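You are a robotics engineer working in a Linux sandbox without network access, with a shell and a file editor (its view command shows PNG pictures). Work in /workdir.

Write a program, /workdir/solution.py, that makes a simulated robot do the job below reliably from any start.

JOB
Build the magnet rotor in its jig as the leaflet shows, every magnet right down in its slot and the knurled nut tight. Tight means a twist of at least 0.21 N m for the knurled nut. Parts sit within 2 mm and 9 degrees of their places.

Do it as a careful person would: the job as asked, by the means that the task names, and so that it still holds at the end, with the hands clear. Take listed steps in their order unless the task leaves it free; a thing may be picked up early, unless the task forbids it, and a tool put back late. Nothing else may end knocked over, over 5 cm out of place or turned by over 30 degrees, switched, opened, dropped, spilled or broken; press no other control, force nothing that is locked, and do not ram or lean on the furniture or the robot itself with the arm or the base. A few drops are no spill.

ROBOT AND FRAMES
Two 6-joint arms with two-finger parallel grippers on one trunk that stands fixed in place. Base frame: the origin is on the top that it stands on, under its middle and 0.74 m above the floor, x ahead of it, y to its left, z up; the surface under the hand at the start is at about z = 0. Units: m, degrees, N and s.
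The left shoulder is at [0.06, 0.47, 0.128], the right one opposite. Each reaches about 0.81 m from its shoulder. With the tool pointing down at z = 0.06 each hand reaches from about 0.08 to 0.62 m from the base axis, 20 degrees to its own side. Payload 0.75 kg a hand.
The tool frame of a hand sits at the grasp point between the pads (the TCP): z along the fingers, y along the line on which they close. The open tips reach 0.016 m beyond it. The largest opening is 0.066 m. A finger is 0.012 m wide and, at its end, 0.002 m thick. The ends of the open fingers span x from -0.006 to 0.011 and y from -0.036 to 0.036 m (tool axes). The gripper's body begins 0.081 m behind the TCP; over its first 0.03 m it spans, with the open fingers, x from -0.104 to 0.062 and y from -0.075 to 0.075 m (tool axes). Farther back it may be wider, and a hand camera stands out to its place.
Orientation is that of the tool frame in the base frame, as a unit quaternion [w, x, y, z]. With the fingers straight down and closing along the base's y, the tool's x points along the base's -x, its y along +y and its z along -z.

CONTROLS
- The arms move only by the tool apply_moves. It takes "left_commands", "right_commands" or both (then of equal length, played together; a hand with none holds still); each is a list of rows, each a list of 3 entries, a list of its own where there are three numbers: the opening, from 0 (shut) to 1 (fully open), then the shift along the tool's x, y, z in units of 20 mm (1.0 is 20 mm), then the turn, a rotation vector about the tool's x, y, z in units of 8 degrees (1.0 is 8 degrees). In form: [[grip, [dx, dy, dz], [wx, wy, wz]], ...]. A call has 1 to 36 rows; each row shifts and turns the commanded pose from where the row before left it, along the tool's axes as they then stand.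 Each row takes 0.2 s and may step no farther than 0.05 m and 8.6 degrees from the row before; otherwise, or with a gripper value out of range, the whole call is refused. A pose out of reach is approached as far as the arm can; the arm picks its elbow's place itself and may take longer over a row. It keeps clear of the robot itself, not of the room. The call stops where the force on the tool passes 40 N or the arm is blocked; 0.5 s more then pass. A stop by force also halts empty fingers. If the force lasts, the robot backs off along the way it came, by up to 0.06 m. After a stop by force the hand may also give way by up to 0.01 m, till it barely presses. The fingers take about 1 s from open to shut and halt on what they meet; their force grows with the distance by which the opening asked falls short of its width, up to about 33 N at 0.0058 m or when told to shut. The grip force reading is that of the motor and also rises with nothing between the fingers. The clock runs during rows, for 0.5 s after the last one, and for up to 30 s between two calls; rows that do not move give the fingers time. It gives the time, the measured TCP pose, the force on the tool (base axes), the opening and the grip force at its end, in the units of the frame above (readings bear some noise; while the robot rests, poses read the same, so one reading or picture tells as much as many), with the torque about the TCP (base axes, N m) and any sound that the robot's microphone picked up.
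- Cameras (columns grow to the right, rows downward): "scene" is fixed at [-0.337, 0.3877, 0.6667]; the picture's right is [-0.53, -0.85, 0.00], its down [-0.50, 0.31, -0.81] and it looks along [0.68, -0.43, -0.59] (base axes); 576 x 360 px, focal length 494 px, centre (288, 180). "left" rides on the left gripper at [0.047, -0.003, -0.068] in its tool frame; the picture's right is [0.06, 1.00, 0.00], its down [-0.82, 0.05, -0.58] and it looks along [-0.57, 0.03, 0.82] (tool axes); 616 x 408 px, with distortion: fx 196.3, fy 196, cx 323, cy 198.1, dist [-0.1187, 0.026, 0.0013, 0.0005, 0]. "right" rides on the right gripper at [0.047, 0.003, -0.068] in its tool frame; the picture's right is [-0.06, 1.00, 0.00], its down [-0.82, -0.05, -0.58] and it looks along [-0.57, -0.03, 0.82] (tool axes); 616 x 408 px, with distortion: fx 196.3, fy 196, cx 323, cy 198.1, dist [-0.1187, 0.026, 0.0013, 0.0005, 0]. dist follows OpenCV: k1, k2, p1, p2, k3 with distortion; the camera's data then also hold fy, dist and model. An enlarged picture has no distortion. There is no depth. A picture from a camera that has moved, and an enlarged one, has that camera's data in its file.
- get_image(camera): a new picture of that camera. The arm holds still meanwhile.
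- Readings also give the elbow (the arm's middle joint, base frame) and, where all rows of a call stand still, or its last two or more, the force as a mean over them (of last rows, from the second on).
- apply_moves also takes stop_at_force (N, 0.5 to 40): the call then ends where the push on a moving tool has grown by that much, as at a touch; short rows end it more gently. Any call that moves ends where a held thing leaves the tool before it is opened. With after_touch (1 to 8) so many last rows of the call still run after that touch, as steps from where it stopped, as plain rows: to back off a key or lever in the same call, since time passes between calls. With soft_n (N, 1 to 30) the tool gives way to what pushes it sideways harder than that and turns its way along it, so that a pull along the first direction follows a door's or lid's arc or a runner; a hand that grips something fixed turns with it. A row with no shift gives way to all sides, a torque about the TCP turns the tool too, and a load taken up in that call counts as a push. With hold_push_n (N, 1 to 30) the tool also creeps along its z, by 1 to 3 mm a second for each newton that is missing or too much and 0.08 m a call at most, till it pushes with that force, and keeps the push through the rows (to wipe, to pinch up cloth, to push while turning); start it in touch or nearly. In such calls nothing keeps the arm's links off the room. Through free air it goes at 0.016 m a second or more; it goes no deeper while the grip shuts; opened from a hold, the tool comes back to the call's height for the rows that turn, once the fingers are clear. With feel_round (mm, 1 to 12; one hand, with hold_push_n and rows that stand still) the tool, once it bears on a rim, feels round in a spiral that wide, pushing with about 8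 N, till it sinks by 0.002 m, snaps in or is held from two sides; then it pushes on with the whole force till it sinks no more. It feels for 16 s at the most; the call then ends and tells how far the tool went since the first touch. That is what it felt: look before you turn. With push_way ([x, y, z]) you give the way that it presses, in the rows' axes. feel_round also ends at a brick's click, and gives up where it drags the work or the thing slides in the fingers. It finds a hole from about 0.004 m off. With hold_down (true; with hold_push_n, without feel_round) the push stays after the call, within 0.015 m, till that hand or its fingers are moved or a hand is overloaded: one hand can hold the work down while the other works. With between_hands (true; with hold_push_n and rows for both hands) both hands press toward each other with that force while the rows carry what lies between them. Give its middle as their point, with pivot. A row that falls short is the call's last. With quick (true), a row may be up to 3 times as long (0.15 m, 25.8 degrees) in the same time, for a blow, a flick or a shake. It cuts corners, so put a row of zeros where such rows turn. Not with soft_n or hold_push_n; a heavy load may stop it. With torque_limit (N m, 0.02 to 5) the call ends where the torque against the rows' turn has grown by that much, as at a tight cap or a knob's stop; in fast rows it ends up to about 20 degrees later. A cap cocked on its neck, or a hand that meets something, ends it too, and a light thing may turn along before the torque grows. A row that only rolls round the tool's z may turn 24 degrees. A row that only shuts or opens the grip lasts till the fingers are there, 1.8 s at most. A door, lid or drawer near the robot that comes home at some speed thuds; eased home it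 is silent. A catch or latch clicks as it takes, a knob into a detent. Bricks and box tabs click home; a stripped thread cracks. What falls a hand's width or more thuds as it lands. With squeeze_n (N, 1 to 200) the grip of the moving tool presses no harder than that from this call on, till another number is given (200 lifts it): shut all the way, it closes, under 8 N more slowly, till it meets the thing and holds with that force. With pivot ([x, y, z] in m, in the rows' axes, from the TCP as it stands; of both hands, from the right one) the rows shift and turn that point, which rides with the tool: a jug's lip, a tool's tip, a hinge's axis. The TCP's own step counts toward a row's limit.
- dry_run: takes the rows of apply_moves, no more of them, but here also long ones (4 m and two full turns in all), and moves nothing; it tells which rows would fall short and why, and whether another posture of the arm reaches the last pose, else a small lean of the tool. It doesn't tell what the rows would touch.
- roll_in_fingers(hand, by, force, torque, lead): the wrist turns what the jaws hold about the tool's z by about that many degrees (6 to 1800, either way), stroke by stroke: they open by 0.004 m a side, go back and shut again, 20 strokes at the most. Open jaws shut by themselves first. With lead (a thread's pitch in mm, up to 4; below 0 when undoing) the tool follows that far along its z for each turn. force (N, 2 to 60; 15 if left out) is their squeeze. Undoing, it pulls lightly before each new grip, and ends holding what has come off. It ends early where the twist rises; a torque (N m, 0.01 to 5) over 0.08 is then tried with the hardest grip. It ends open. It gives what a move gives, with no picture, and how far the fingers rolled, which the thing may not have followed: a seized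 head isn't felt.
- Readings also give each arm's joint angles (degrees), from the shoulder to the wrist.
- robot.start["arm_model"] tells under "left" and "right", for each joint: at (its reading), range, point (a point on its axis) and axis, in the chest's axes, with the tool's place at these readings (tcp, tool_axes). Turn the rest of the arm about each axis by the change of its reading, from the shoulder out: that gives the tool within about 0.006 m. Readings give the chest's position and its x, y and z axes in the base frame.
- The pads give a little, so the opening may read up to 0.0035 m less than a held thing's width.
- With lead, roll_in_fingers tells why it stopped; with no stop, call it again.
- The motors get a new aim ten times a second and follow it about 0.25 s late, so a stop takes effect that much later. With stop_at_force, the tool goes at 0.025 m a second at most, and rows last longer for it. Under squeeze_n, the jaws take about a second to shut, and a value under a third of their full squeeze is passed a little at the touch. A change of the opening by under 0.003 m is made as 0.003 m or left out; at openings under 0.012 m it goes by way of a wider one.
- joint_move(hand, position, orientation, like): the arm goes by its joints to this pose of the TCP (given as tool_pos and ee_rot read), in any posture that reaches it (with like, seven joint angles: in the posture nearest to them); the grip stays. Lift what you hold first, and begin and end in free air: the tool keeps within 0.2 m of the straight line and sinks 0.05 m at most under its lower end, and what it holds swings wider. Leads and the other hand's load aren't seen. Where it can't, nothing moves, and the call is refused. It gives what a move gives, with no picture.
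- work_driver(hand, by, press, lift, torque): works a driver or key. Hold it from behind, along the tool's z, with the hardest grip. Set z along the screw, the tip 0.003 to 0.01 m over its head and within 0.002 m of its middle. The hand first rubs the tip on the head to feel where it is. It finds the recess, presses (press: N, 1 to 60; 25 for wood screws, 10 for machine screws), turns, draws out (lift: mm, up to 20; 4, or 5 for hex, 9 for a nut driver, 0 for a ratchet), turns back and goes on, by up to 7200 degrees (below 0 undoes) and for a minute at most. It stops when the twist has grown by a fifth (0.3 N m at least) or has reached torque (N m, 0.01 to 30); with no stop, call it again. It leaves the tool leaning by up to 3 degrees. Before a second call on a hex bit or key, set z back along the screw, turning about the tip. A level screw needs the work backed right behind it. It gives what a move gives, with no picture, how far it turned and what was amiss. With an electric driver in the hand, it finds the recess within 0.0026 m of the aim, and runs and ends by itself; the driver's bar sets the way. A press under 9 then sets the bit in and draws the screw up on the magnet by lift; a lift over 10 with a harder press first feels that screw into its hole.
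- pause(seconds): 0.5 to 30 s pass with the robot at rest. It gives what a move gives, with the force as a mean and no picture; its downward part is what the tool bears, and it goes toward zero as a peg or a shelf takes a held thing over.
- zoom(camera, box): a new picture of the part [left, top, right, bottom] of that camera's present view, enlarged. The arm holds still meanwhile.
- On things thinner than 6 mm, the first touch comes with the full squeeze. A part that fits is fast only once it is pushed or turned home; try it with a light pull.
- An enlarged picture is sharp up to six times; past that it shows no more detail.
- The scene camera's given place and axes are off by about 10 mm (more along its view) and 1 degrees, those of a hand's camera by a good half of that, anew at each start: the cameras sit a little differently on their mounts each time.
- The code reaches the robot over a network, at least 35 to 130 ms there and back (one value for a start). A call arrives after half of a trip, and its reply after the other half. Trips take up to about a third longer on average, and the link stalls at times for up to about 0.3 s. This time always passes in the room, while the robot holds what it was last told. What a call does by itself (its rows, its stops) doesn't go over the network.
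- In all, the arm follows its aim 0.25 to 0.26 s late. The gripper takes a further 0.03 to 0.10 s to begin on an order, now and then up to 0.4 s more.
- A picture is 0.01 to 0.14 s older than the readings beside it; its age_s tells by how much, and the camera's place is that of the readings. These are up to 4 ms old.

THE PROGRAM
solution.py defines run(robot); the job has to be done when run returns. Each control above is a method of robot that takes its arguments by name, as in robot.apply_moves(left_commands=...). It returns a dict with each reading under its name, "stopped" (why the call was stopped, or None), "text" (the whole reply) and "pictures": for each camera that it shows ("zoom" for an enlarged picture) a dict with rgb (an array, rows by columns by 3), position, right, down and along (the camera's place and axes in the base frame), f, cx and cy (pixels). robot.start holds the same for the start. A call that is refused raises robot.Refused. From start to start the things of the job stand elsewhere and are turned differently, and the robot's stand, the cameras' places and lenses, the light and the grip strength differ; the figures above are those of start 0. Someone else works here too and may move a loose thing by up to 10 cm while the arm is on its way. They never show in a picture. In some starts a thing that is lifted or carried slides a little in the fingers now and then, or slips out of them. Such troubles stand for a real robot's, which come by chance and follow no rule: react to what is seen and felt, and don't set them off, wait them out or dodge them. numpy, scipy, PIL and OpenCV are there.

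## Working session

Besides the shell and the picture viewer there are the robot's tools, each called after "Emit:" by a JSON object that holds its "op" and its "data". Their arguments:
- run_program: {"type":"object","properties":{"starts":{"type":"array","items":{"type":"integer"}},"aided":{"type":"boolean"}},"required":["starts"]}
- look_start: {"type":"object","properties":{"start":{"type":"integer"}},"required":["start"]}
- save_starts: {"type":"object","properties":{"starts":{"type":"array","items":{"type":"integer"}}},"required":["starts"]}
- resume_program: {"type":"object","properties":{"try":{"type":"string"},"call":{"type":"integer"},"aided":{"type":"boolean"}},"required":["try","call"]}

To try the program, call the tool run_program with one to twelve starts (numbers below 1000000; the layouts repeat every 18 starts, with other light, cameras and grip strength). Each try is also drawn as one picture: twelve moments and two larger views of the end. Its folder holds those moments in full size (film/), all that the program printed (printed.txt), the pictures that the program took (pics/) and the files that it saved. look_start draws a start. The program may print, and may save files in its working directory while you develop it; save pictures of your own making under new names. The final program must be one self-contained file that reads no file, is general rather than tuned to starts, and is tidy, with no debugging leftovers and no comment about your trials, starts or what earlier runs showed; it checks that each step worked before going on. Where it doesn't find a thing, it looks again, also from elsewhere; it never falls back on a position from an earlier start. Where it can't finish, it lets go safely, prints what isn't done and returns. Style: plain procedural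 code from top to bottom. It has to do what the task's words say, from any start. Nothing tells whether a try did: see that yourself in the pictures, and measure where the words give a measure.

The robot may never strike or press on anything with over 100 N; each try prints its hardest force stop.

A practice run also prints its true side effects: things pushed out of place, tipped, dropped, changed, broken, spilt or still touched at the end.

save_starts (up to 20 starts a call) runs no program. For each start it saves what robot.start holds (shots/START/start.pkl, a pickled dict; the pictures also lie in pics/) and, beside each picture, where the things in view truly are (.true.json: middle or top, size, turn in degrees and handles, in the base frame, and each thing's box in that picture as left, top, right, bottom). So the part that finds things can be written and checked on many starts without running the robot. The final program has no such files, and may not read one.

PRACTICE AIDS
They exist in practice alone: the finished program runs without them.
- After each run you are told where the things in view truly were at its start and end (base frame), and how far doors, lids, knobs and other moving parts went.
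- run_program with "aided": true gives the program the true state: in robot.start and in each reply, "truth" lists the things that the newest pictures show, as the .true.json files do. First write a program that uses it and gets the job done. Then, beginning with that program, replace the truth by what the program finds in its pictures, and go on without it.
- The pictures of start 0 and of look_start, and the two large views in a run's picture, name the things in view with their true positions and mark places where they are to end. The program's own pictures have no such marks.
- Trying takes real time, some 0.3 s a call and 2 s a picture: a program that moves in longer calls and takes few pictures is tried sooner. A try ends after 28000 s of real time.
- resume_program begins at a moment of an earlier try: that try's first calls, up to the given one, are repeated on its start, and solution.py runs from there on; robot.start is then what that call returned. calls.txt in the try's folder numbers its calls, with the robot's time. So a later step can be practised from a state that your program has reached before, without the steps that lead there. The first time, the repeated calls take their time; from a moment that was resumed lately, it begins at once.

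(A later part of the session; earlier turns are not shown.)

```bash
cd /workdir/dev; cat s/d_shapes.py s/e_vision.py s/f_calib.py
```

```text
# ---------------------------------------------------------------- shapes
# An edge is a row of a point and a direction; a solid is rows of bounding planes.

def ring(radius, z, count=40):
    a = (np.arange(count) + 0.5) * 2 * np.pi / count
    c, s = np.cos(a), np.sin(a)
    return np.c_[radius * c, radius * s, 0 * a + z, -s, c, 0 * a]


def line(p, q, count=10):
    p, q = np.array(p, float), np.array(q, float)
    shares = np.linspace(0.1, 0.9, count)[:, None]
    return np.c_[p + shares * (q - p), np.tile(unit(q - p), (count, 1))]


def placed(T, edges):
    return np.c_[apply(T, edges[:, :3]), edges[:, 3:] @ T[:3, :3].T]


def rectangle(x, y, length, width, z, count=6):
    corners = [(x + a * length / 2, y + b * width / 2, z) for a, b in ((1, -1), (1, 1), (-1, 1), (-1, -1))]
    return np.vstack([line(corners[i - 1], corners[i], count) for i in range(4)])


def double_d(radius, flats, z):
    arcs, x = ring(radius, z, 36), np.sqrt(radius ** 2 - flats ** 2 / 4)
    lines = [line((x, y, z), (-x, y, z), 8) for y in (flats / 2, -flats / 2)]
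    return np.vstack([arcs[abs(arcs[:, 1]) < 0.45 * flats]] + lines)


def flanks(radius, low, high, eye, count=10, flats=1e3):
    """The two lines that bound an upright cylinder as seen from the eye."""
    towards = np.arctan2(eye[1], eye[0])
    spread = np.arccos(min(1, radius / norm(eye[:2])))
    lines = []
    for a in (towards - spread, towards + spread):
        y = np.clip(radius * np.sin(a), -flats / 2, flats / 2)
        x = np.sign(np.cos(a)) * np.sqrt(radius ** 2 - y ** 2)
        lines.append(line((x, y, low), (x, y, high), count))
    return np.vstack(lines)


def outline(corners, eye, step=1.0):
    """The edges that bound a convex body as seen from the eye."""
    rays = (corners - eye) @ turn_onto([0, 0, 1], corners.mean(0) - eye)[:3, :3]
    hull = corners[cv2.convexHull(np.float32(1000 * rays[:, :2] / rays[:, 2:]), returnPoints=False)[:, 0]]
    return np.vstack([line(p, q, int(norm(p - q) / step))
                      for p, q in zip(hull, np.roll(hull, 1, 0)) if norm(p - q) > 2 * step])


def drum(radius, low, high, flats=1e3):
    """The corners of an upright cylinder."""
    return np.vstack([ring(radius, z, 24)[:, :3] for z in (low, high)]).clip([-1e3, -flats / 2, -1e3], [1e3, flats / 2, 1e3])


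def solid(corners):
    return np.unique(np.round(ConvexHull(corners).equations * [1, 1, 1, -1], 5), axis=0)


def corners_of(xs, ys, zs):
    return np.array([(x, y, z) for x in xs for y in ys for z in zs], float)


def moved(T, solids):
    return [np.c_[s[:, :3] @ T[:3, :3].T, s[:, 3] + s[:, :3] @ T[:3, :3].T @ T[:3, 3]] for s in solids]


def hidden(points, eye, solids):
    """Which points lie behind or within one of the solids."""
    behind = np.zeros(len(points), bool)
    for planes in solids:
        slope = (eye - points) @ planes[:, :3].T + 1e-9
        meet = (planes[:, 3] - 0.06 - points @ planes[:, :3].T) / slope
        behind |= np.where(slope < 0, meet, 0).max(1).clip(0) < np.where(slope > 0, meet, 1).min(1).clip(max=1)
    return behind


def jig_edges(eye):
    return np.vstack([ring(21, 28, 80), double_d(7.16, 9.2, 28), rectangle(0, 0, 110, 80, 6.3, 20),
                      rectangle(0, -32, 62.1, 9.2, 8.3, 10)])


def shaft_edges(eye):
    return np.vstack([double_d(7.03, 9.1, 0), flanks(7.03, 0, 20, eye, 10, 9.1), ring(11, 20), ring(11, 26.55),
                      flanks(11, 20, 26.5, eye, 4), flanks(6.9, 28, 64, eye, 16, 10.67),
                      double_d(6.9, 10.67, 64.2), flanks(4.97, 66, 82, eye), ring(3.77, 84, 24)])


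def plate_edges(eye):
    rim = np.vstack([ring(29, 0.4, 64), ring(29, 3.6, 64)])
    near = rim[:, :2] @ eye[:2] > 29 ** 2
    return np.vstack([rim[near == ((rim[:, 2] < 2) == (eye[2] > 2))], ring(7.25, 3.3 if eye[2] > 2 else 0.7, 24)])


def core_edges(eye):
    slots = np.vstack([rectangle(14, 0, 5.35, 19.35, 0, 4), rectangle(22.5, 0, 5.35, 13.35, 0, 4)])
    face = np.vstack([placed(rz(a), slots) for a in (0, 90, 180, 270)] + [double_d(7.1, 10.85, 0)])
    return np.vstack([placed(at(z=30 * (eye[2] > 15)), face), ring(29, 0, 64), ring(29, 30, 64),
                      flanks(29, 0, 30, eye)])


def nut_edges(eye):
    return np.vstack([ring(14.8, 6.6, 60), ring(14.8, 15.4, 60), ring(9.9, 0.4), flanks(14.9, 7, 15, eye, 6),
                      flanks(10, 0.5, 6, eye, 4), ring(5.3, 16 * (eye[2] > 8), 30)])


def part(name, body, **facts):
    corners = np.vstack(body)
    return dict(dict(name=name, body=body, solids=[solid(lump) for lump in body], corners=corners,
                     height=round(corners[:, 2].max()), raised=0, sight=0, step=30, reach=15), **facts)


def magnet_shape(name, width):
    corners = np.vstack([corners_of((-x, x), (-y, y), (15 - z, 15 + z)) for x, y, z in
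                         np.array([width / 2, 2.47, 14.88]) - 0.9 * (1 - np.eye(3))])
    return part(name, [corners], width=width, radius=20, edges=lambda eye: outline(corners, eye, 0.8),
                period=180, two_ended=True, colour="dark", tilts=[0], fallen=[30, 60, 90], sight=50,
                grip_height=24, grips=[(yaw, (4.8, width)[yaw % 180 > 0], 0) for yaw in range(0, 360, 90)])


def finger_shape(width):
    """The fingers in the frame of their tips, at this opening."""
    y = width / 2 - 0.05
    upper, lower, outer = np.array([[5.05, y, 0], [-5.05, y, 0], [5.05, y + 1.6, 0]])
    edges = np.vstack([line(upper, lower, 24), line(lower, lower + 22 * np.array([-0.345, 0.1, -1]), 30),
                       line(outer, outer + 12 * np.array([0.21, 0.46, -1]), 30), line(upper, outer, 3)])
    wedge = np.vstack([corners_of((-5.4, 5.4), (y - 0.3, y + 2), [0.3]),
                       corners_of((-27, 18), (y + 5.7, y + 31), [-60])])
    both = np.vstack([edges, edges * [1, -1, 1, 1, -1, 1]])
    return dict(edges=lambda eye: both, solids=[], wedges=[solid(wedge), solid(wedge * [1, -1, 1])])


def tray_edges(eye):
    edges = np.vstack([placed(T, shape["edges"](apply(inv(T), eye))[::2]) for shape, T in TRAY_SLOTS])
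    return edges[edges[:, 2] > 15]


def round_grips(width):
    return [(yaw, width, 0) for yaw in range(0, 360, 15)]


# A part's frame lies in the middle of its lower end as it is built in. tilts and fallen list how it may lie.
# A grip is a turn about its axis, the width there and a cost.
JIG = dict(name="jig", height=28, radius=70, edges=jig_edges, solids=[solid(drum(21, 8, 28))])
SHAFT = part("shaft", [drum(7.03, 0, 20, 9.1), drum(11, 20, 26.55), drum(6.9, 26, 64.2, 10.67), drum(4.7, 64, 83.6)],
             radius=46, edges=shaft_edges, period=180, two_ended=False, tilts=[0], fallen=[96, 80], step=15,
             colour="grey", coloured=[drum(11, 25, 26.55), drum(4.9, 64, 84)], sight=22, grip_height=45,
             grips=[(yaw, (10.7, 13.8)[yaw % 180 > 0], 4 * (yaw % 180 > 0)) for yaw in range(0, 360, 30)])
PLATE = part("plate", [drum(29, 0, 4)], radius=31, edges=plate_edges, solids=[], period=0, two_ended=True,
             colour="brass", tilts=[0], raised=16, fallen=[15, 30], grip_height=2, grips=round_grips(58))
CORE = part("core", [drum(29, 0, 30)], radius=34, edges=core_edges, period=180, two_ended=True,
            colour="grey", tilts=[0], fallen=[12, 90], grip_height=22, grips=round_grips(58))
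NUT = part("nut", [drum(14.7, 6.6, 15.5), drum(9.9, 0.4, 7)], radius=18, edges=nut_edges, period=0, two_ended=False,
           colour="dark", tilts=[0, 20, 40, 60, 90, 130, 155, 180], fallen=[], grip_height=11, grips=round_grips(29.6))
WIDE = magnet_shape("wide magnet", 18.9)
NARROW = magnet_shape("narrow magnet", 12.9)
TRAY_SLOTS = [(shape, at(x, y, 4)) for shape, y in ((WIDE, 30), (NARROW, -30)) for x in (-66, -22, 22, 66)]
TRAY = part("tray", [apply(T, shape["corners"]).clip([-99, -99, 15]) for shape, T in TRAY_SLOTS], radius=90,
            edges=tray_edges, solids=[], period=360, colour="dark", tilts=[0], raised=15, fallen=[], step=6, reach=48)

# ---------------------------------------------------------------- measuring in pictures

def view_of(picture, camera):
    rgb = picture["rgb"]
    image = cv2.GaussianBlur(16 * np.sqrt(np.float32(rgb) + 4), (0, 0), 0.8)
    return dict(rgb=rgb, image=image, f=picture["f"], middle=np.array([picture["cx"], picture["cy"]]) - 0.5,
                camera=camera, covers=[])


def zoom(arm, box):
    """An enlarged part of a hand camera's picture, with the camera's true pose."""
    picture = STATE["robot"].zoom(camera=arm["hand"], box=[int(n) for n in box])["pictures"]["zoom"]
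    view = view_of(picture, tip_pose(arm) @ arm["mount"])
    view.update(q=arm["q"], covers=moved(tip_pose(arm), finger_shape(arm["width"])["wedges"]))
    return view


def look(arm, point, radius):
    """An enlarged picture of what lies round a point."""
    lens, size = arm["lens"], np.array(arm["size"])
    ball = np.vstack([placed(turn, ring(radius, 0, 12))[:, :3] for turn in (rx(0), rx(90), ry(90))])
    ball += apply(inv(tip_pose(arm) @ arm["mount"]), point)
    ball[:, 2] = np.maximum(ball[:, 2], 0.55 * norm(ball[:, :2], axis=1) + 1)
    matrix = np.array([[lens["f"], 0, lens["cx"]], [0, lens["fy"], lens["cy"]], [0, 0, 1]])
    pixels = cv2.projectPoints(ball, np.zeros(3), np.zeros(3), matrix, np.array(lens["dist"], float))[0][:, 0]
    low = np.clip(pixels.min(0), 0, size - 40)
    return zoom(arm, np.r_[low, np.clip(pixels.max(0), low + 40, size)])


def look_at(arm, shape, T, margin=6):
    return look(arm, middle_of(shape, T), shape["radius"] + margin)


def middle_of(shape, T):
    return apply(T, [0, 0, shape["height"] / 2])


def project(view, T, edges):
    """The pixels of edge points and the edges' normals in the picture."""
    edges = placed(inv(view["camera"]) @ T, edges)
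    rays = edges[:, :2] / np.maximum(edges[:, 2:3], 1)
    along = edges[:, 3:5] - rays * edges[:, 5:]
    along /= norm(along, axis=1)[:, None] + 1e-12
    return rays * view["f"] + view["middle"], np.c_[along[:, 1], -along[:, 0]]


def pixels_of(view, points):
    rays = apply(inv(view["camera"]), points)
    return rays[:, :2] / np.maximum(rays[:, 2:], 1) * view["f"] + view["middle"]


def in_picture(view, pixels):
    return ((pixels > 3) & (pixels < np.array(view["rgb"].shape[1::-1]) - 4)).all(1)


def in_sight(view, points):
    return in_picture(view, pixels_of(view, points)) & ~hidden(points, view["camera"][:3, 3], view["covers"])


def seen_edges(view, shape, T):
    eye = apply(inv(T), view["camera"][:3, 3])
    edges = shape["edges"](eye)
    return edges[~hidden(edges[:, :3], eye, shape["solids"] + moved(inv(T), view["covers"]))]


def nearest_edges(view, pixels, normals, reach):
    """How far along each normal the picture shows an edge, and whether it shows one."""
    steps = np.arange(-reach - 1, reach + 1.01, 0.5)
    profile = 0
    for aside in (-1.5, 0, 1.5):
        grid = np.float32((pixels + aside * normals[:, ::-1] * [1, -1])[:, None] + steps[:, None] * normals[:, None])
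        profile += cv2.remap(view["image"], grid, None, cv2.INTER_LINEAR, borderMode=cv2.BORDER_REPLICATE) / 3
    slope, steps = norm(profile[:, 2:] - profile[:, :-2], axis=2), steps[2:-2]
    before, here, after = slope[:, :-2], slope[:, 1:-1], slope[:, 2:]
    merit = np.where((here >= before) & (here > after), here * np.exp(-(steps / reach) ** 2), 0)
    best = np.arange(len(pixels)), merit.argmax(1)
    bend = np.minimum(before[best] - 2 * here[best] + after[best], -1e-6)
    offsets = steps[best[1]] + np.clip(0.25 * (before[best] - after[best]) / bend, -0.5, 0.5)
    return offsets, (merit[best] > 0) & (here[best] > 2.5)


def fit(views, shape, T, spread, expected=None, frame=None, reaches=(10, 7, 5, 3, 2, 2)):
    """Move a shape from T onto its edges; gives the pose and the share of edges that match.

    spread tells how far it may lie from the expected pose: three turns, then three shifts,
    in the axes of frame or else in its own.
    """
    expected = T if expected is None else expected
    own = np.eye(4) if frame is None else inv(frame) @ expected
    change = np.kron(np.eye(2), own[:3, :3])
    change[3:, :3] = np.cross(own[:3, 3], own[:3, :3].T).T
    stiffness = change.T @ np.diag(1 / np.r_[np.radians(spread[:3]), spread[3:]] ** 2) @ change
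    sizes = np.array([view["f"] / apply(inv(view["camera"]), T[:3, 3])[2] for view in views])
    for reach in reaches:
        rows, misses, count = [np.zeros((0, 6))], [np.zeros(0)], 0
        for view, scale in zip(views, sizes.min() / sizes):
            edges = seen_edges(view, shape, T)
            pixels, normals = project(view, T, edges)
            inside = in_picture(view, pixels)
            if inside.any():
                offsets, found = nearest_edges(view, pixels[inside], normals[inside], reach)
                points, normals = edges[inside][found, :3], normals[inside][found]
                local = inv(view["camera"]) @ T
                rays = apply(local, points)
                pull = np.c_[normals, -(normals * rays[:, :2]).sum(1) / rays[:, 2]] * view["f"] / rays[:, 2:]
                pull = pull @ local[:3, :3]
                rows.append(scale * np.c_[np.cross(points, pull), pull])
                misses.append(scale * offsets[found])
                count += inside.sum()
        J, misses, x = np.vstack(rows), np.concatenate(misses), np.zeros(6)
        away = inv(expected) @ T
        away = np.r_[rotvec(away), away[:3, 3]]
        for _ in range(6):
            weights = 1 / (1 + ((misses - J @ x) / max(0.6, reach / 4)) ** 2)
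            x = np.linalg.solve(J.T @ (J * weights[:, None]) + stiffness, J.T @ (weights * misses) - stiffness @ away)
        T = T @ twist(x)
    return T, (abs(misses - J @ x) < 1).sum() / max(count, 30)


def edge_maps(view, shrink):
    """For eight directions, how clearly each pixel of the shrunken picture lies on such an edge."""
    if shrink not in view:
        small = cv2.resize(view["image"], None, fx=1 / shrink, fy=1 / shrink, interpolation=cv2.INTER_AREA)
        small = cv2.GaussianBlur(small, (0, 0), 0.8)
        gx, gy = cv2.Sobel(small, -1, 1, 0), cv2.Sobel(small, -1, 0, 1)
        slopes = np.array([norm(gx * np.float32(np.cos(a)) + gy * np.float32(np.sin(a)), axis=2)
                           for a in np.arange(8) * np.pi / 8])
        view[shrink] = (slopes - np.roll(slopes, 4, 0)) / (slopes.max(0) + 25)
    return view[shrink]


def colour_map(view, colour, shrink):
    """How well each pixel of the shrunken picture has a colour, from -0.5 to 0.5; 0 where it is covered."""
    if (colour, shrink) not in view:
        small = cv2.resize(np.float32(view["rgb"]), None, fx=1 / shrink, fy=1 / shrink, interpolation=cv2.INTER_AREA)
        red, green, blue = np.log(small + 8).transpose(2, 0, 1)
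        greenness, warmth = green - (red + blue) / 2, red - blue
        if (greenness > 0.3).mean() > 0.03:
            warmth -= np.median(warmth[greenness > 0.3]) + 0.3
        table = np.minimum((greenness - 0.19) / 0.16, (0.15 - warmth) / 0.2)
        grey = np.minimum(-table, (0.14 - warmth) / 0.12)
        maps = dict(table=table, grey=grey, brass=(warmth - 0.55) / 0.3,
                    dark=np.maximum(np.minimum(-table, (4.6 - green - np.maximum(warmth - 0.1, 0) * 4) / 0.4),
                                    (3.65 - green) / 0.3))
        pixels = (np.dstack(np.indices(green.shape)[::-1]).reshape(-1, 2) + 0.5) * shrink - 0.5
        rays = np.c_[(pixels - view["middle"]) / view["f"], np.ones(len(pixels))]
        covered = hidden(apply(view["camera"], 400 * rays), view["camera"][:3, 3], view["covers"][:2])
        view[colour, shrink] = np.float32(maps[colour].clip(-0.5, 0.5) * ~covered.reshape(green.shape))
    return view[colour, shrink]


def edge_match(view, shape, T, reach, shrink):
    """The score of a shape's edges for each shift of up to reach pixels of the shrunken picture."""
    pixels, normals = project(view, T, seen_edges(view, shape, T))
    count = len(seen_edges(dict(view, covers=[]), shape, T))
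    maps, total = edge_maps(view, shrink), np.zeros((2 * reach + 1, 2 * reach + 1), np.float32)
    directions = np.int32(np.round(np.arctan2(normals[:, 1], normals[:, 0]) * 8 / np.pi)) % 8
    corners = np.int32(np.round(np.clip((pixels + 0.5) / shrink - 0.5, -1e4, 1e4))) - reach
    for (x, y), direction in zip(corners.tolist(), directions.tolist()):
        piece = maps[direction, max(y, 0):max(y + 2 * reach + 1, 0), max(x, 0):max(x + 2 * reach + 1, 0)]
        total[max(-y, 0):max(-y, 0) + piece.shape[0], max(-x, 0):max(-x, 0) + piece.shape[1]] += piece
    return total / max(len(pixels), 0.6 * count, 20)


def colour_match(view, shape, T, reach, shrink):
    """Likewise, by how much more of a part's colour lies within its outline than in a band round it."""
    def outlines(lumps):
        return [((pixels_of(view, apply(T, lump)) + 0.5) / shrink - 0.5).clip(-300, 600) for lump in lumps]

    def filled(lumps):
        mask = np.zeros(size[::-1], np.uint8)
        for pixels in outlines(lumps):
            cv2.fillConvexPoly(mask, cv2.convexHull(np.int32(16 * (pixels - low))), 1, shift=4)
        return mask
    band = int(np.clip(3 * view["f"] / norm((T - view["camera"])[:3, 3]) / shrink, 2, 8))
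    pixels = np.vstack(outlines(shape["body"]))
    low = np.int32(pixels.min(0)) - band - 1
    size = np.int32(pixels.max(0)) + band + 2 - low
    whole = filled(shape["body"])
    inside = filled(shape["coloured"]) if "coloured" in shape and T[2, 2] > 0.7 else whole
    around = cv2.dilate(whole, cv2.getStructuringElement(cv2.MORPH_ELLIPSE, (2 * band + 1,) * 2)) - whole
    rim = inside - cv2.erode(inside, np.ones((2 * band + 1,) * 2))
    weights = (inside / (inside.sum() + 1) + rim / (rim.sum() + 1)) / 2 - around / (around.sum() + 1)
    piece = cv2.warpAffine(colour_map(view, shape["colour"], shrink), np.c_[np.eye(2), reach - low],
                           (size + 2 * reach).tolist(), flags=cv2.INTER_NEAREST)
    return cv2.matchTemplate(piece, np.float32(weights), cv2.TM_CCORR)


def match(view, shape, T, reach, shrink):
    """A shape's score by its edges and, where it has one, by its colour."""
    score = edge_match(view, shape, T, reach, shrink)
    return score + 0.6 * colour_match(view, shape, T, reach, shrink) if "colour" in shape else score


def snap(view, shape, poses, reach, level=False, shrink=3):
    """The best of some poses, shifted by up to reach across the line of sight (or level), and its score."""
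    best, camera = (poses[0], -1), view["camera"]
    for T in poses:
        middle = apply(T, [0, 0, shape.get("height", 0) / 2])
        ray = apply(inv(camera), middle)
        if ray[2] < 20:
            continue
        pixels = int(reach * view["f"] / ray[2] / shrink) + 1
        scores = match(view, shape, T, pixels, shrink)
        row, column = np.unravel_index(scores.argmax(), scores.shape)
        if scores[row, column] > best[1]:
            way = camera[:3, :3] @ (ray + np.array([column - pixels, row - pixels, 0]) * shrink * ray[2] / view["f"])
            if level and way[2] < -1:
                way = way * (middle[2] - camera[2, 3]) / way[2]
            best = at(*(camera[:3, 3] + way - middle)) @ T, scores[row, column]
    return best


def search(views, shape, poses, shifts, shrink=3, slack=0):
    """The pose and shift that match several pictures best, and the score; the pictures may disagree by slack pixels."""
    best = poses[0], -1
    for T in poses:
        middle, total = middle_of(shape, T)[None], 0
        for view in views:
            steps = np.int32(np.round((pixels_of(view, middle + shifts) - pixels_of(view, middle)) / shrink))
            reach = min(int(abs(steps).max()), 150)
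            scores = match(view, shape, T, reach, shrink)
            scores = 0.3 * scores + 0.7 * cv2.dilate(scores, np.ones((2 * slack + 1,) * 2))
            total += scores[tuple(np.clip(steps + reach, 0, 2 * reach).T[::-1])] / len(views)
        if total.max() > best[1]:
            best = at(*shifts[total.argmax()]) @ T, total.max()
    return best


def at_depths(view, T, shares):
    """A pose at several distances along its line of sight."""
    return [at(*(T[:3, 3] - view["camera"][:3, 3]) * share) @ T for share in shares]


# ---------------------------------------------------------------- calibration

HAND = np.vstack([corners_of((-108, 72), (-75, 75), [-96]), corners_of((-134, 72), (-75, 75), (-126, -180))])


def leaning(towards, by):
    """The turn that leans the hand by so many degrees, its back going towards a heading."""
    return rz(towards) @ ry(by) @ rz(-towards)


def forwardmost(T):
    """How far ahead the foot of a backward leaning board must be to clear the hand."""
    corners = apply(T, HAND)
    return (corners[:, 0] - 0.45 * corners[:, 2]).max()


def off_mast(T):
    """How far the hand keeps from the robot's mast, which leans back from the origin."""
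    axis = apply(inv(T), corners_of(range(-300, 1, 50), [0], range(0, 500, 25)))
    return norm(axis - np.clip(axis, [-134, -75, -220], [72, 75, -70]), axis=1).min()


def facing(arm, point, turn, distance):
    """The pose with this turn from which the camera sees a point clear of the fingers."""
    return at(*point) @ turn @ at(*-(arm["mount"][:3, 3] + distance * unit([-0.2, 0, 1])))


def lookouts(arm, point, distances, leans, lowest):
    """The poses within reach, with their joint readings, from which the camera sees a point."""
    found = []
    for lean in leans:
        for towards in range(0, 360, 60 if lean else 360):
            for yaw in range(0, 360, 45):
                for distance in distances:
                    T = facing(arm, point, leaning(towards, lean) @ rz(yaw) @ DOWN, distance)
                    T = at(z=max(0, lowest - T[2, 3])) @ T
                    eye = apply(T, arm["mount"][:3, 3])
                    if (forwardmost(T) < STATE["jig"][0, 3] + 40 and off_mast(T) > 70
                            and not hidden((point + 35 * unit(eye - point))[None], eye, STATE["built"])[0]):
                        found.append((T, joints_for(arm, T)))
    return [(T, q) for T, q in found if q is not None]


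def find_jig(arm):
    """The jig's pose, looked for from several places; None if it isn't seen."""
    for x, y in ((240, 75), (200, 0), (200, 170), (300, 120)):
        if not swing(arm, facing(arm, [x, y, 0], rz(-90) @ DOWN, 290), still=2):
            continue
        view = look(arm, [x, y, 0], 130)
        T, _ = snap(view, JIG, [at(x, y) @ rz(yaw) for yaw in range(0, 180, 5)], 130, level=True)
        view = look_at(arm, JIG, measure_jig(view, T, 25)[0], 15)
        T, share = max((measure_jig(view, T @ rz(yaw), 30) for yaw in (0, 180)), key=lambda found: found[1])
        DEBUG(view, JIG, T, share)
        if share > 0.55:
            return at(*T[:2, 3]) @ rz(heading(T))
    return None


def measure_jig(view, T, reach):
    poses = [near @ rz(yaw) for near in at_depths(view, T, np.arange(-0.12, 0.12, 0.025)) for yaw in (-6, -3, 0, 3, 6)]
    return fit([view], JIG, snap(view, JIG, poses, reach)[0], [20] * 6, reaches=(12, 10, 8, 5, 3, 2, 2))


def measure_fingers(arm, views):
    """The fingertips' pose in the camera's frame; the lightest of several pictures sets them off best."""
    view = dict(views[0], camera=np.eye(4), covers=[], image=np.max([v["image"] for v in views], axis=0))
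    shape, expected = finger_shape(arm["width"]), inv(arm["read_mount"]) @ at(*TIP)
    poses = [T @ rz(yaw) for T in at_depths(view, expected, np.arange(-0.15, 0.15, 0.008)) for yaw in (-1, 0, 1)]
    T, _ = snap(view, shape, poses, 18, shrink=2)
    return fit([view], shape, T, [1, 1, 1, 10, 10, 10], reaches=(8, 6, 4, 3, 2, 2))


def misfit(T, spread):
    return np.r_[np.degrees(rotvec(T)), T[:3, 3]] / spread


def adjust(arm, jig, sights, fingers=None):
    """Solve for the joint offsets, the camera's mount and the jig's pose in the arm's own frame."""
    def misses(x):
        offsets, mount, place = np.r_[0, x[:5]], arm["read_mount"] @ twist(x[5:11]), jig @ twist(x[11:])
        terms = [misfit(inv(place) @ forward(arm, q + offsets)[0] @ mount @ seen, [0.15, 0.15, 0.1, 0.3, 0.3, 0.3])
                 for q, seen in sights]
        if fingers is not None:
            terms.append(misfit(at(*-TIP) @ mount @ fingers, [0.5, 1.5, 0.05, 0.05, 0.05, 0.05]))
        return np.concatenate(terms + [np.degrees(x[:5]) / 2, np.degrees(x[5:8]), x[8:11] / 6,
                                       np.degrees(x[11:14]) / [0.5, 0.5, 10], x[14:] / [30, 30, 8]])
    x = least_squares(misses, np.zeros(17), loss="soft_l1", f_scale=2, x_scale="jac", max_nfev=30).x
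    arm["offsets"], arm["mount"] = np.r_[0, x[:5]], at(*-TIP) @ arm["read_mount"] @ twist(x[5:11])
    arm["base"] = jig @ inv(jig @ twist(x[11:]))
    return np.median(abs(misses(x)))


def calibrate(arm, jig):
    """Look at the jig from many sides and correct the arm's readings by it."""
    sights, finger_views, visited = [], [], []
    weights = np.array([4, 3, 3, 1.5, 1.5, 0.6])
    for count in (1, 2, 8):
        options, chosen = lookouts(arm, middle_of(JIG, jig), (190, 260), (0, 20, 35), 125), []
        while len(chosen) < count:
            chosen.append(max(options, key=lambda option: min(
                [norm((option[1] - q) * weights) for q in visited], default=-norm(option[1] - arm["q"]))))
            visited.append(chosen[-1][1])
        while chosen:
            T, q = chosen.pop(int(np.argmin([abs(q - arm["q"]).max() for _, q in chosen])))
            if not swing(arm, tip_pose(arm, q) if joints_for(arm, T) is None else T, still=2):
                continue
            view = look_at(arm, JIG, jig, 5 if sights else 25)
            seen, share = measure_jig(view, jig, 50)
            DEBUG(view, JIG, seen, share)
            if share > 0.55:
                sights.append((view["q"], inv(view["camera"]) @ seen))
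                adjust(arm, jig, sights)
            if len(chosen) % 3 == 0:
                finger_views.append(zoom(arm, [200, 100, 450, 266]))
    fingers, share = measure_fingers(arm, finger_views)
    DEBUG(dict(finger_views[0], camera=np.eye(4), covers=[]), finger_shape(arm["width"]), fingers, share)
    miss = adjust(arm, jig, sights, fingers if share > 0.5 else None)
    say("calibrated", len(sights), "%.2f %.2f" % (share, miss))
    return len(sights) > 5 and share > 0.5 and miss < 3


def anchor(jig):
    """Shift the common frame so that both shoulders stand where the robot tells; gives the jig's pose in it."""
    told = np.array([apply(arm["chest"], arm["points"][0]) for arm in ARMS.values()])
    found = np.array([apply(arm["base"], point) for arm, point in zip(ARMS.values(), told)])
    turn = turn_onto((found[0] - found[1]) * [1, 1, 0], (told[0] - told[1]) * [1, 1, 0])
    shift = at(*(told.mean(0) - apply(turn, found.mean(0)))[:2]) @ turn
    for arm in ARMS.values():
        arm["base"] = shift @ arm["base"]
    return shift @ jig
```

```bash
cd /workdir/dev; cat s/g_find.py; echo ----------------------- OLD; cat s_v1/g_find.py
```

```text
# ---------------------------------------------------------------- finding the parts

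CARRY = 135
FLOOR = corners_of(range(-150, 600, 3), range(-500, 700, 3), [0])
PARK = {"left": at(170, 390, 200) @ rz(-90) @ DOWN, "right": at(170, -390, 200) @ rz(90) @ DOWN}


def rise(arm, height=CARRY):
    """Lift the hand straight up, drawing it in where it would run out of reach."""
    here = tip_pose(arm)
    inward = unit((apply(arm["chest"], arm["points"][0]) - here[:3, 3]) * [1, 1, 0])
    if here[2, 3] < height - 5:
        any(move(arm, at(*inward * by) @ at(z=height - here[2, 3]) @ here, still=0) for by in (0, 15, 40))
    if arm["halted"] and tip_pose(arm)[2, 3] > CARRY - 30:
        joint_move(arm, arm["command"])


def travel(arm, T):
    """Go to T over all that stands on the table."""
    rise(arm)
    if not swing(arm, at(z=max(0, CARRY - T[2, 3])) @ T, still=1 + (T[2, 3] >= CARRY)):
        return False
    return T[2, 3] >= CARRY or move(arm, T, still=2)


def park(arm):
    if norm(tip_pose(arm)[:3, 3] - PARK[arm["hand"]][:3, 3]) > 40:
        travel(arm, PARK[arm["hand"]])


def other(arm):
    return ARMS["left" if arm["hand"] == "right" else "right"]


def make_way(arm, point):
    """Park the other arm unless it keeps well to its own side of a point."""
    if (tip_pose(other(arm))[1, 3] - point[1]) * (1 if arm["hand"] == "right" else -1) < 190:
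        park(other(arm))


def visit(arm, point, distance, leans):
    """Go to the nearest lookout on a point, with the first of these leans that is in reach."""
    for lean in leans:
        options = lookouts(arm, point, [distance], [lean], CARRY)
        if options:
            return travel(arm, min(options, key=lambda option: abs(option[1] - arm["q"]).max()
                                   + max(0, abs(option[1][5]) - 2))[0])
    return False


def shown(view, colour, points):
    """The colour map's values at those points that are in sight, and which these are."""
    seen = np.flatnonzero(in_sight(view, points))
    x, y = np.int32(pixels_of(view, points[seen]) / 3).T
    return colour_map(view, colour, 3)[y, x], seen


def mark_bare(views):
    """Note where these pictures show the bare table and where they show something else."""
    bare = np.zeros(len(FLOOR), bool)
    for view in views:
        values, seen = shown(view, "table", FLOOR)
        bare[seen] |= values > 0
        STATE["bare"][seen] = bare[seen]


def survey():
    """Picture the whole work area from above with both hand cameras, from other places each time."""
    views, aside = [], (0, -40, 40)[STATE["surveys"] % 3]
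    for hand, rows in (("right", (-260, -100)), ("left", (60, 220, 380, 520))):
        arm = ARMS[hand]
        park(other(arm))
        rise(arm)
        set_grip(arm, 66)
        for i, y in enumerate(rows):
            for x in (90, 250, 410)[::(-1) ** i]:
                point = [x + aside / 2, y + aside, 0]
                if norm((point - apply(arm["chest"], arm["points"][0]))[:2]) > 120:
                    if visit(arm, point, 320, (0, 15, 30, 45)):
                        views.append(look(arm, point, 130))
                        DEBUG(views[-1], None, None, tag="survey")
    STATE.update(views=views, surveys=STATE["surveys"] + 1)
    mark_bare(views)


def free_room(without=None, radius=0):
    """A function of points: how far each is from the nearest place where the table isn't bare."""
    bare = STATE["bare"] if without is None else STATE["bare"] | (norm((FLOOR - without)[:, :2], axis=1) < radius)
    bare = cv2.medianBlur(np.uint8(bare).reshape(250, 400), 3)
    room = 3 * cv2.distanceTransform(bare, cv2.DIST_L2, 3)
    return lambda points: room[tuple(np.clip(np.int32((points - FLOOR[0])[:, :2] / 3 + 0.5), 0, [249, 399]).T)]


def views_round(place, radius, distance=220, slope=42, count=2):
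    """Pictures of a place from several sides."""
    arm, views = ARMS["left" if place[1] > -20 else "right"], []
    park(other(arm))
    options = lookouts(arm, place, [distance], (15, 30, 45), CARRY)

    def cost(option):
        sight = apply(option[0], arm["mount"][:3, 3]) - place
        alike = sum(max(0, 1.5 * slope - angle_between(sight, view["camera"][:3, 3] - place)) for view in views)
        return abs(angle_between(sight, [0, 0, 1]) - slope) + alike + 6 * abs(option[1] - arm["q"]).max()
    while options and len(views) < count:
        if travel(arm, options.pop(int(np.argmin([cost(option) for option in options])))[0]):
            views.append(look(arm, place, radius))
    return views


def tilt_of(T):
    return angle_between(T[:3, 2], [0, 0, 1])


def leans(T):
    return 5 < tilt_of(T) < 175


def bottom_of(shape, T):
    return apply(T, shape["corners"])[:, 2].min()


def about_middle(shape, T, turn):
    return at(*middle_of(shape, T)) @ turn @ at(*-middle_of(shape, T)) @ T


def rest_poses(shape, fallen, step):
    """The ways in which a part may lie, with its middle over the origin."""
    poses, period = [], max(shape["period"], 1)
    for tilt in shape["tilts"] + shape["fallen"] * fallen:
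        for yaw in range(0, 360 if tilt % 180 else period, step):
            for spin in range(0, period, max(45, 2 * step)) if tilt and "width" in shape else [0]:
                T = rz(yaw) @ rx(tilt) @ rz(spin) @ at(z=-shape["height"] / 2)
                poses.append(at(z=shape["raised"] * (not fallen) - bottom_of(shape, T)) @ T)
    return poses


def best_rest(views, shape, place, fallen, reach, step, shrink):
    """The pose round a place that the pictures agree on best, and its score."""
    across = np.arange(-reach, reach + 1, 1.5)
    shifts = corners_of(across, across, np.arange(-3, 22 if fallen else 4, 1.5))
    found = [search(views, shape, [at(*place[:2]) @ rest], shifts, shrink, 1) for rest in rest_poses(shape, fallen, step)]
    return sorted(found, key=lambda one: 0.02 * leans(one[0]) - one[1])


def candidates(views, shape, fallen):
    """Where some pictures show things like this part, the likeliest first."""
    poses, spacing, hits = rest_poses(shape, fallen, 2 * shape["step"]), 3 * shape["reach"], []
    grid = corners_of(range(-40, 600, spacing), range(-420, 680, spacing), [middle_of(shape, poses[0])[2]])
    for view in views:
        busy = cv2.dilate(cv2.blur(colour_map(view, shape["colour"], 3), (3, 3)), np.ones((spacing // 2,) * 2)) > 0.2
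        near = grid[in_sight(view, grid)]
        for place, (x, y) in zip(near, np.int32(pixels_of(view, near) / 3)):
            if busy[y, x]:
                hits.append(snap(view, shape, [at(*place[:2]) @ rest for rest in poses], 0.55 * spacing, True))
    places, found = [], []
    for T, _ in sorted(hits, key=lambda hit: -hit[1]):
        place = middle_of(shape, T)
        seeing = [view for view in views if in_sight(view, apply(T, shape["corners"])).mean() > 0.7]
        if seeing and is_loose(shape, T) and len(places) < 20 and all(norm((place - p)[:2]) > 12 for p in places):
            places.append(place)
            T, score = best_rest(seeing, shape, place, fallen, shape["reach"], shape["step"], 3)[0]
            found.append((T, score * len(seeing) / (len(seeing) + 0.2)))
    found = sorted((one for one in found if is_loose(shape, one[0])), key=lambda one: -one[1])
    say("candidates", shape["name"], *["%.2f(%d,%d,%d t%d)" % (s, *middle_of(shape, T), tilt_of(T)) for T, s in found[:5]])
    return found


def is_loose(shape, T):
    """Whether a pose lies within the work area and clear of the mast and of what is built."""
    place = middle_of(shape, T)
    floor = STATE["bare"][norm((FLOOR - place)[:, :2], axis=1) < 75]
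    return (place[0] > -30 and norm(place[:2]) > 62 and floor.sum() > 100
            and not hidden(place[None], place + [0, 0, 0.1], STATE["built"])[0])


def identify(views, shape, place, fallen, reach):
    """Fit a part round a place to close pictures; gives its pose, its score and the share of edges that match."""
    found, nudges = [], corners_of(*[np.arange(-3, 3.1, 1.0)] * 3)
    for T, score in best_rest(views, shape, place, fallen, reach, 2 * shape["step"] // 3, 5)[:3]:
        for size in (10, 5):
            poses = [T] + [T @ rz(spin) for spin in range(0, shape["period"] * (shape["colour"] == "grey"), 2 * size)]
            if leans(T):
                poses += [about_middle(shape, T, twist(np.r_[np.radians(turn), 0, 0, 0]))
                          for turn in corners_of(*[(-size, 0, size)] * 3)]
            else:
                poses += [T @ rz(spin) for spin in (-size, -size / 2, size / 2, size) if shape["period"]]
            T, score = search(views, shape, poses, nudges, 3, 1)
        found.append((score - 0.02 * leans(T), T))
    score, T = max(found, key=lambda one: one[0])
    views = [dict(view, camera=T @ inv(snap(view, shape, [T], 2, shrink=2)[0]) @ view["camera"]) for view in views]
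    tilt = 6 if leans(T) else 0.03
    T, share = fit(views, shape, T, [tilt, tilt, 6, 1, 1, 1], frame=at(*middle_of(shape, T)), reaches=(5, 3, 2, 2))
    for view in views:
        DEBUG(view, shape, T, share)
    return T, score, share
----------------------- OLD

# ---------------------------------------------------------------- finding the parts

CARRY = 135
FLOOR = corners_of(range(-150, 600, 3), range(-500, 700, 3), [0])
PARK = {"left": at(170, 390, 200) @ rz(-90) @ DOWN, "right": at(170, -390, 200) @ rz(90) @ DOWN}


def rise(arm, height=CARRY):
    """Lift the hand straight up, drawing it in where it would run out of reach."""
    here = tip_pose(arm)
    inward = unit((apply(arm["chest"], arm["points"][0]) - here[:3, 3]) * [1, 1, 0])
    if here[2, 3] < height - 5:
        any(move(arm, at(*inward * by) @ at(z=height - here[2, 3]) @ here, still=0) for by in (0, 15, 40))
    if arm["halted"] and tip_pose(arm)[2, 3] > CARRY - 30:
        joint_move(arm, arm["command"])


def travel(arm, T):
    """Go to T over all that stands on the table."""
    rise(arm)
    if not swing(arm, at(z=max(0, CARRY - T[2, 3])) @ T, still=1 + (T[2, 3] >= CARRY)):
        return False
    return T[2, 3] >= CARRY or move(arm, T, still=2)


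def park(arm):
    if norm(tip_pose(arm)[:3, 3] - PARK[arm["hand"]][:3, 3]) > 40:
        travel(arm, PARK[arm["hand"]])


def other(arm):
    return ARMS["left" if arm["hand"] == "right" else "right"]


def make_way(arm, point):
    """Park the other arm unless it keeps well to its own side of a point."""
    if (tip_pose(other(arm))[1, 3] - point[1]) * (1 if arm["hand"] == "right" else -1) < 190:
        park(other(arm))


def visit(arm, point, distance, leans):
    """Go to the nearest lookout on a point, with the first of these leans that is in reach."""
    for lean in leans:
        options = lookouts(arm, point, [distance], [lean], CARRY)
        if options:
            return travel(arm, min(options, key=lambda option: abs(option[1] - arm["q"]).max()
                                   + max(0, abs(option[1][5]) - 2))[0])
    return False


def hues_of(view):
    logs = np.log(cv2.GaussianBlur(np.float32(view["rgb"]), (0, 0), 1.2) + 8)
    return logs - logs.mean(2, keepdims=True)


def mark_colours(view):
    """Mark the pixels that show the table, anything else, brass and dark things."""
    hues, green = hues_of(view), cv2.blur(np.float32(view["rgb"][..., 1]), (3, 3))
    table = hues @ STATE["hue"] > 0.6 * STATE["hue"] @ STATE["hue"]
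    light = (cv2.blur(green * table, (151, 151)) + 0.02 * np.median(green)) / (
        cv2.blur(np.float32(table), (151, 151)) + 0.02)
    view.update(table=table, other=~table, brass=hues[..., 0] - hues[..., 2] > 0.6, dark=green < 0.65 * light)
    return view


def share_of(view, colour, points):
    """The share of the points in sight that have this colour."""
    x, y = np.int32(np.round(pixels_of(view, points[in_sight(view, points)]))).T
    return view[colour][y, x].sum() / max(len(x), len(points) / 2)


def survey():
    """Picture the whole work area from above with both hand cameras, from other places each time."""
    views, aside = [], (0, -40, 40)[STATE["surveys"] % 3]
    for hand, rows in (("right", (-260, -100)), ("left", (60, 220, 380, 520))):
        arm = ARMS[hand]
        park(other(arm))
        rise(arm)
        set_grip(arm, 66)
        for i, y in enumerate(rows):
            for x in (90, 250, 410)[::(-1) ** i]:
                point = [x + aside / 2, y + aside, 0]
                if norm((point - apply(arm["chest"], arm["points"][0]))[:2]) > 120:
                    if visit(arm, point, 320, (0, 15, 30, 45)):
                        views.append(look(arm, point, 120))
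                        DEBUG(views[-1], None, None, tag="survey")
    STATE["hue"] = np.median([hues_of(view)[::8, ::8] for view in views], (0, 1, 2))
    STATE.update(views=[mark_colours(view) for view in views], surveys=STATE["surveys"] + 1, candidates={})
    STATE["bare"] = np.zeros(len(FLOOR), bool)
    for view in views:
        seen = np.flatnonzero(in_sight(view, FLOOR))
        x, y = np.int32(np.round(pixels_of(view, FLOOR[seen]))).T
        STATE["bare"][seen] |= view["table"][y, x]


def free_room(without=None, radius=0):
    """A function of points: how far each is from the nearest place where the table isn't bare."""
    bare = STATE["bare"] if without is None else STATE["bare"] | (norm((FLOOR - without)[:, :2], axis=1) < radius)
    bare = cv2.medianBlur(np.uint8(bare).reshape(250, 400), 3)
    room = 3 * cv2.distanceTransform(bare, cv2.DIST_L2, 3)
    return lambda points: room[tuple(np.clip(np.int32((points - FLOOR[0])[:, :2] / 3 + 0.5), 0, [249, 399]).T)]


def rest_poses(shape, rests, step):
    return [at(z=z) @ rz(yaw) @ rx(tilt) @ at(z=-shape["height"] / 2) for tilt, z in rests
            for yaw in np.arange(0, 360 if tilt % 180 else max(shape["period"], 1), step)]


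def likeness(view, shape, poses, reach, shrink):
    """The best of some poses, shifted along the table, scored by edges and colour."""
    T, score = snap(view, shape, poses, reach, True, shrink)
    return T, score * min(1, 0.1 + share_of(view, shape["colour"], apply(T, shape["inside"]))) ** 2


def agreed(views, shape, poses, place):
    """The pose near a place that the pictures agree on best, and its score."""
    best = poses[0], -1
    for rest in poses:
        found = sorted((likeness(view, shape, [at(*place[:2]) @ rest], 10, 2) for view in views),
                       key=lambda one: -one[1])[:2]
        score = sum(score for _, score in found) / (len(found) + 0.2)
        if found and score > best[1]:
            best = found[0][0], score
    return best


def candidates(shape, rests):
    """Where the survey shows things of this shape, the likeliest first."""
    poses, hits, found = rest_poses(shape, rests, 30), [], []
    grid = corners_of(range(0, 540, 44), range(-380, 640, 44), [0])
    for view in STATE["views"]:
        busy = cv2.dilate(cv2.blur(np.float32(view[shape["colour"]]), (7, 7)), np.ones((61, 61))) > 0.6
        near = grid[in_sight(view, grid + middle_of(shape, poses[0]))]
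        for place, (x, y) in zip(near, np.int32(pixels_of(view, near + middle_of(shape, poses[0])))):
            if busy[y, x]:
                hits.append(likeness(view, shape, [at(*place) @ rest for rest in poses], 24, 2))
    places, room = [STATE["jig"][:3, 3]], free_room()
    for T, _ in sorted(hits, key=lambda hit: -hit[1]):
        place = middle_of(shape, T)
        apart = norm((np.array(places) - place)[:, :2], axis=1).min()
        if len(places) < 20 and apart > 12 and place[0] > -20 and norm(place[:2]) > 62:
            places.append(place)
            views = [view for view in STATE["views"] if in_sight(view, apply(T, shape["inside"])).mean() > 0.9]
            T, score = agreed(views, shape, rest_poses(shape, rests, 15), place)
            around = middle_of(shape, T) + ring(shape["inside"][:, 0].max() + 18, 0, 16)[:, :3]
            found.append((T, score * (1 + (room(around) > 0).mean()) / 2))
    found.sort(key=lambda one: -one[1])
    say("candidates", shape["name"], *["%.2f(%d,%d,%d t%d)" % (s, *middle_of(shape, T), tilt_of(T)) for T, s in found[:5]])
    return [T for T, score in found[:8] if score > max(0.15, 0.5 * found[0][1])]


def views_round(place, radius):
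    """Close pictures of a place from two sides."""
    arm, views = ARMS["left" if place[1] > -20 else "right"], []
    park(other(arm))
    options = lookouts(arm, place, [220], (15, 30, 45), CARRY)

    def cost(option):
        sight = apply(option[0], arm["mount"][:3, 3]) - place
        alike = sum(max(0, 65 - angle_between(sight, view["camera"][:3, 3] - place)) for view in views)
        return abs(angle_between(sight, [0, 0, 1]) - 42) + alike + 6 * abs(option[1] - arm["q"]).max()
    while options and len(views) < 2:
        if travel(arm, options.pop(int(np.argmin([cost(option) for option in options])))[0]):
            views.append(mark_colours(look(arm, place, radius)))
    return views


def tilt_of(T):
    return angle_between(T[:3, 2], [0, 0, 1])


def leans(T):
    return 5 < tilt_of(T) < 175


def about_middle(shape, T, turn):
    return at(*middle_of(shape, T)) @ turn @ at(*-middle_of(shape, T)) @ T


def measure(view, shape, T, reach):
    """Fit a part that rests near T; gives its pose and the share of its edges that match."""
    poses, spins = [T], [0] if not shape["period"] else (-6, -3, 0, 3, 6)
    if leans(T):
        poses = [about_middle(shape, T, rx(a) @ ry(b)) for a in (-8, 0, 8) for b in (-8, 0, 8)]
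        spins = range(-90, 90, 15) if shape["name"] in ("shaft", "core") else [0]
    elif "magnet" in shape["name"] and T[2, 3] > 2:
        view = dict(view, covers=view["covers"] + moved(T, [drum(150, -20, 10.8)]))
    T = snap(view, shape, [P @ rz(spin) for P in poses for spin in spins], reach, True)[0]
    tilt, height = (10, 3) if leans(T) else (0.03, 2 if shape["name"] in ("core", "nut", "tray", "plate") else 0.05)
    T, share = max((fit([view], shape, T @ rz(spin), [tilt, tilt, 10, 20, 20, height], frame=at(*middle_of(shape, T)))
                    for spin in ((0, 90) if shape is CORE else (0,))), key=lambda found: found[1])
    DEBUG(view, shape, T, share)
    return T, share


def confirm(shape, T, rests):
    """Look closely at a likely place; gives the part's pose, or None if there is no such part."""
    place = middle_of(shape, T)
    reach = 50 if shape is TRAY else 20
    views = views_round(place, shape["radius"] + reach)
    if not views:
        return None
    found = max(([likeness(view, shape, [at(*place[:2]) @ rest], reach, 4) for view in views]
                 for rest in rest_poses(shape, rests, 5 if shape is TRAY else 15)),
                key=lambda found: sum(score for _, score in found)
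                / (1 + (norm((found[0][0] - found[-1][0])[:3, 3]) / 15) ** 2))
    fits = sorted((measure(view, shape, T, 4) for view, (T, _) in zip(views, found)), key=lambda one: -one[1])
    (T, best), (second, worst) = fits[0], fits[-1]
    say("confirm", shape["name"], middle_of(shape, T), "tilt %.0f shares %.2f %.2f" % (tilt_of(T), best, worst))
    agree = norm(middle_of(shape, T) - middle_of(shape, second)) < 12
    return T if agree and best > 0.5 and best + worst > 0.95 else None


def locate(shape, near=None, fallen=False):
    """Find a loose part, first near a pose, then in the survey, then in new surveys."""
    for attempt in range(4):
        rests = shape["rests"] + shape["fallen"] * (fallen or attempt > 1)
        T = None if near is None or attempt else confirm(shape, near, rests)
        if T is not None:
            return T
        if attempt or near is not None:
            survey()
        if shape["name"] not in STATE["candidates"]:
            STATE["candidates"][shape["name"]] = candidates(shape, rests)
        likely = STATE["candidates"][shape["name"]]
        while likely:
            T = confirm(shape, likely.pop(0), rests)
            if T is not None:
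                likely[:] = [P for P in likely if norm((P - T)[:2, 3]) > 25]
                return T
    raise Unfinished("the " + shape["name"] + " wasn't found")
```

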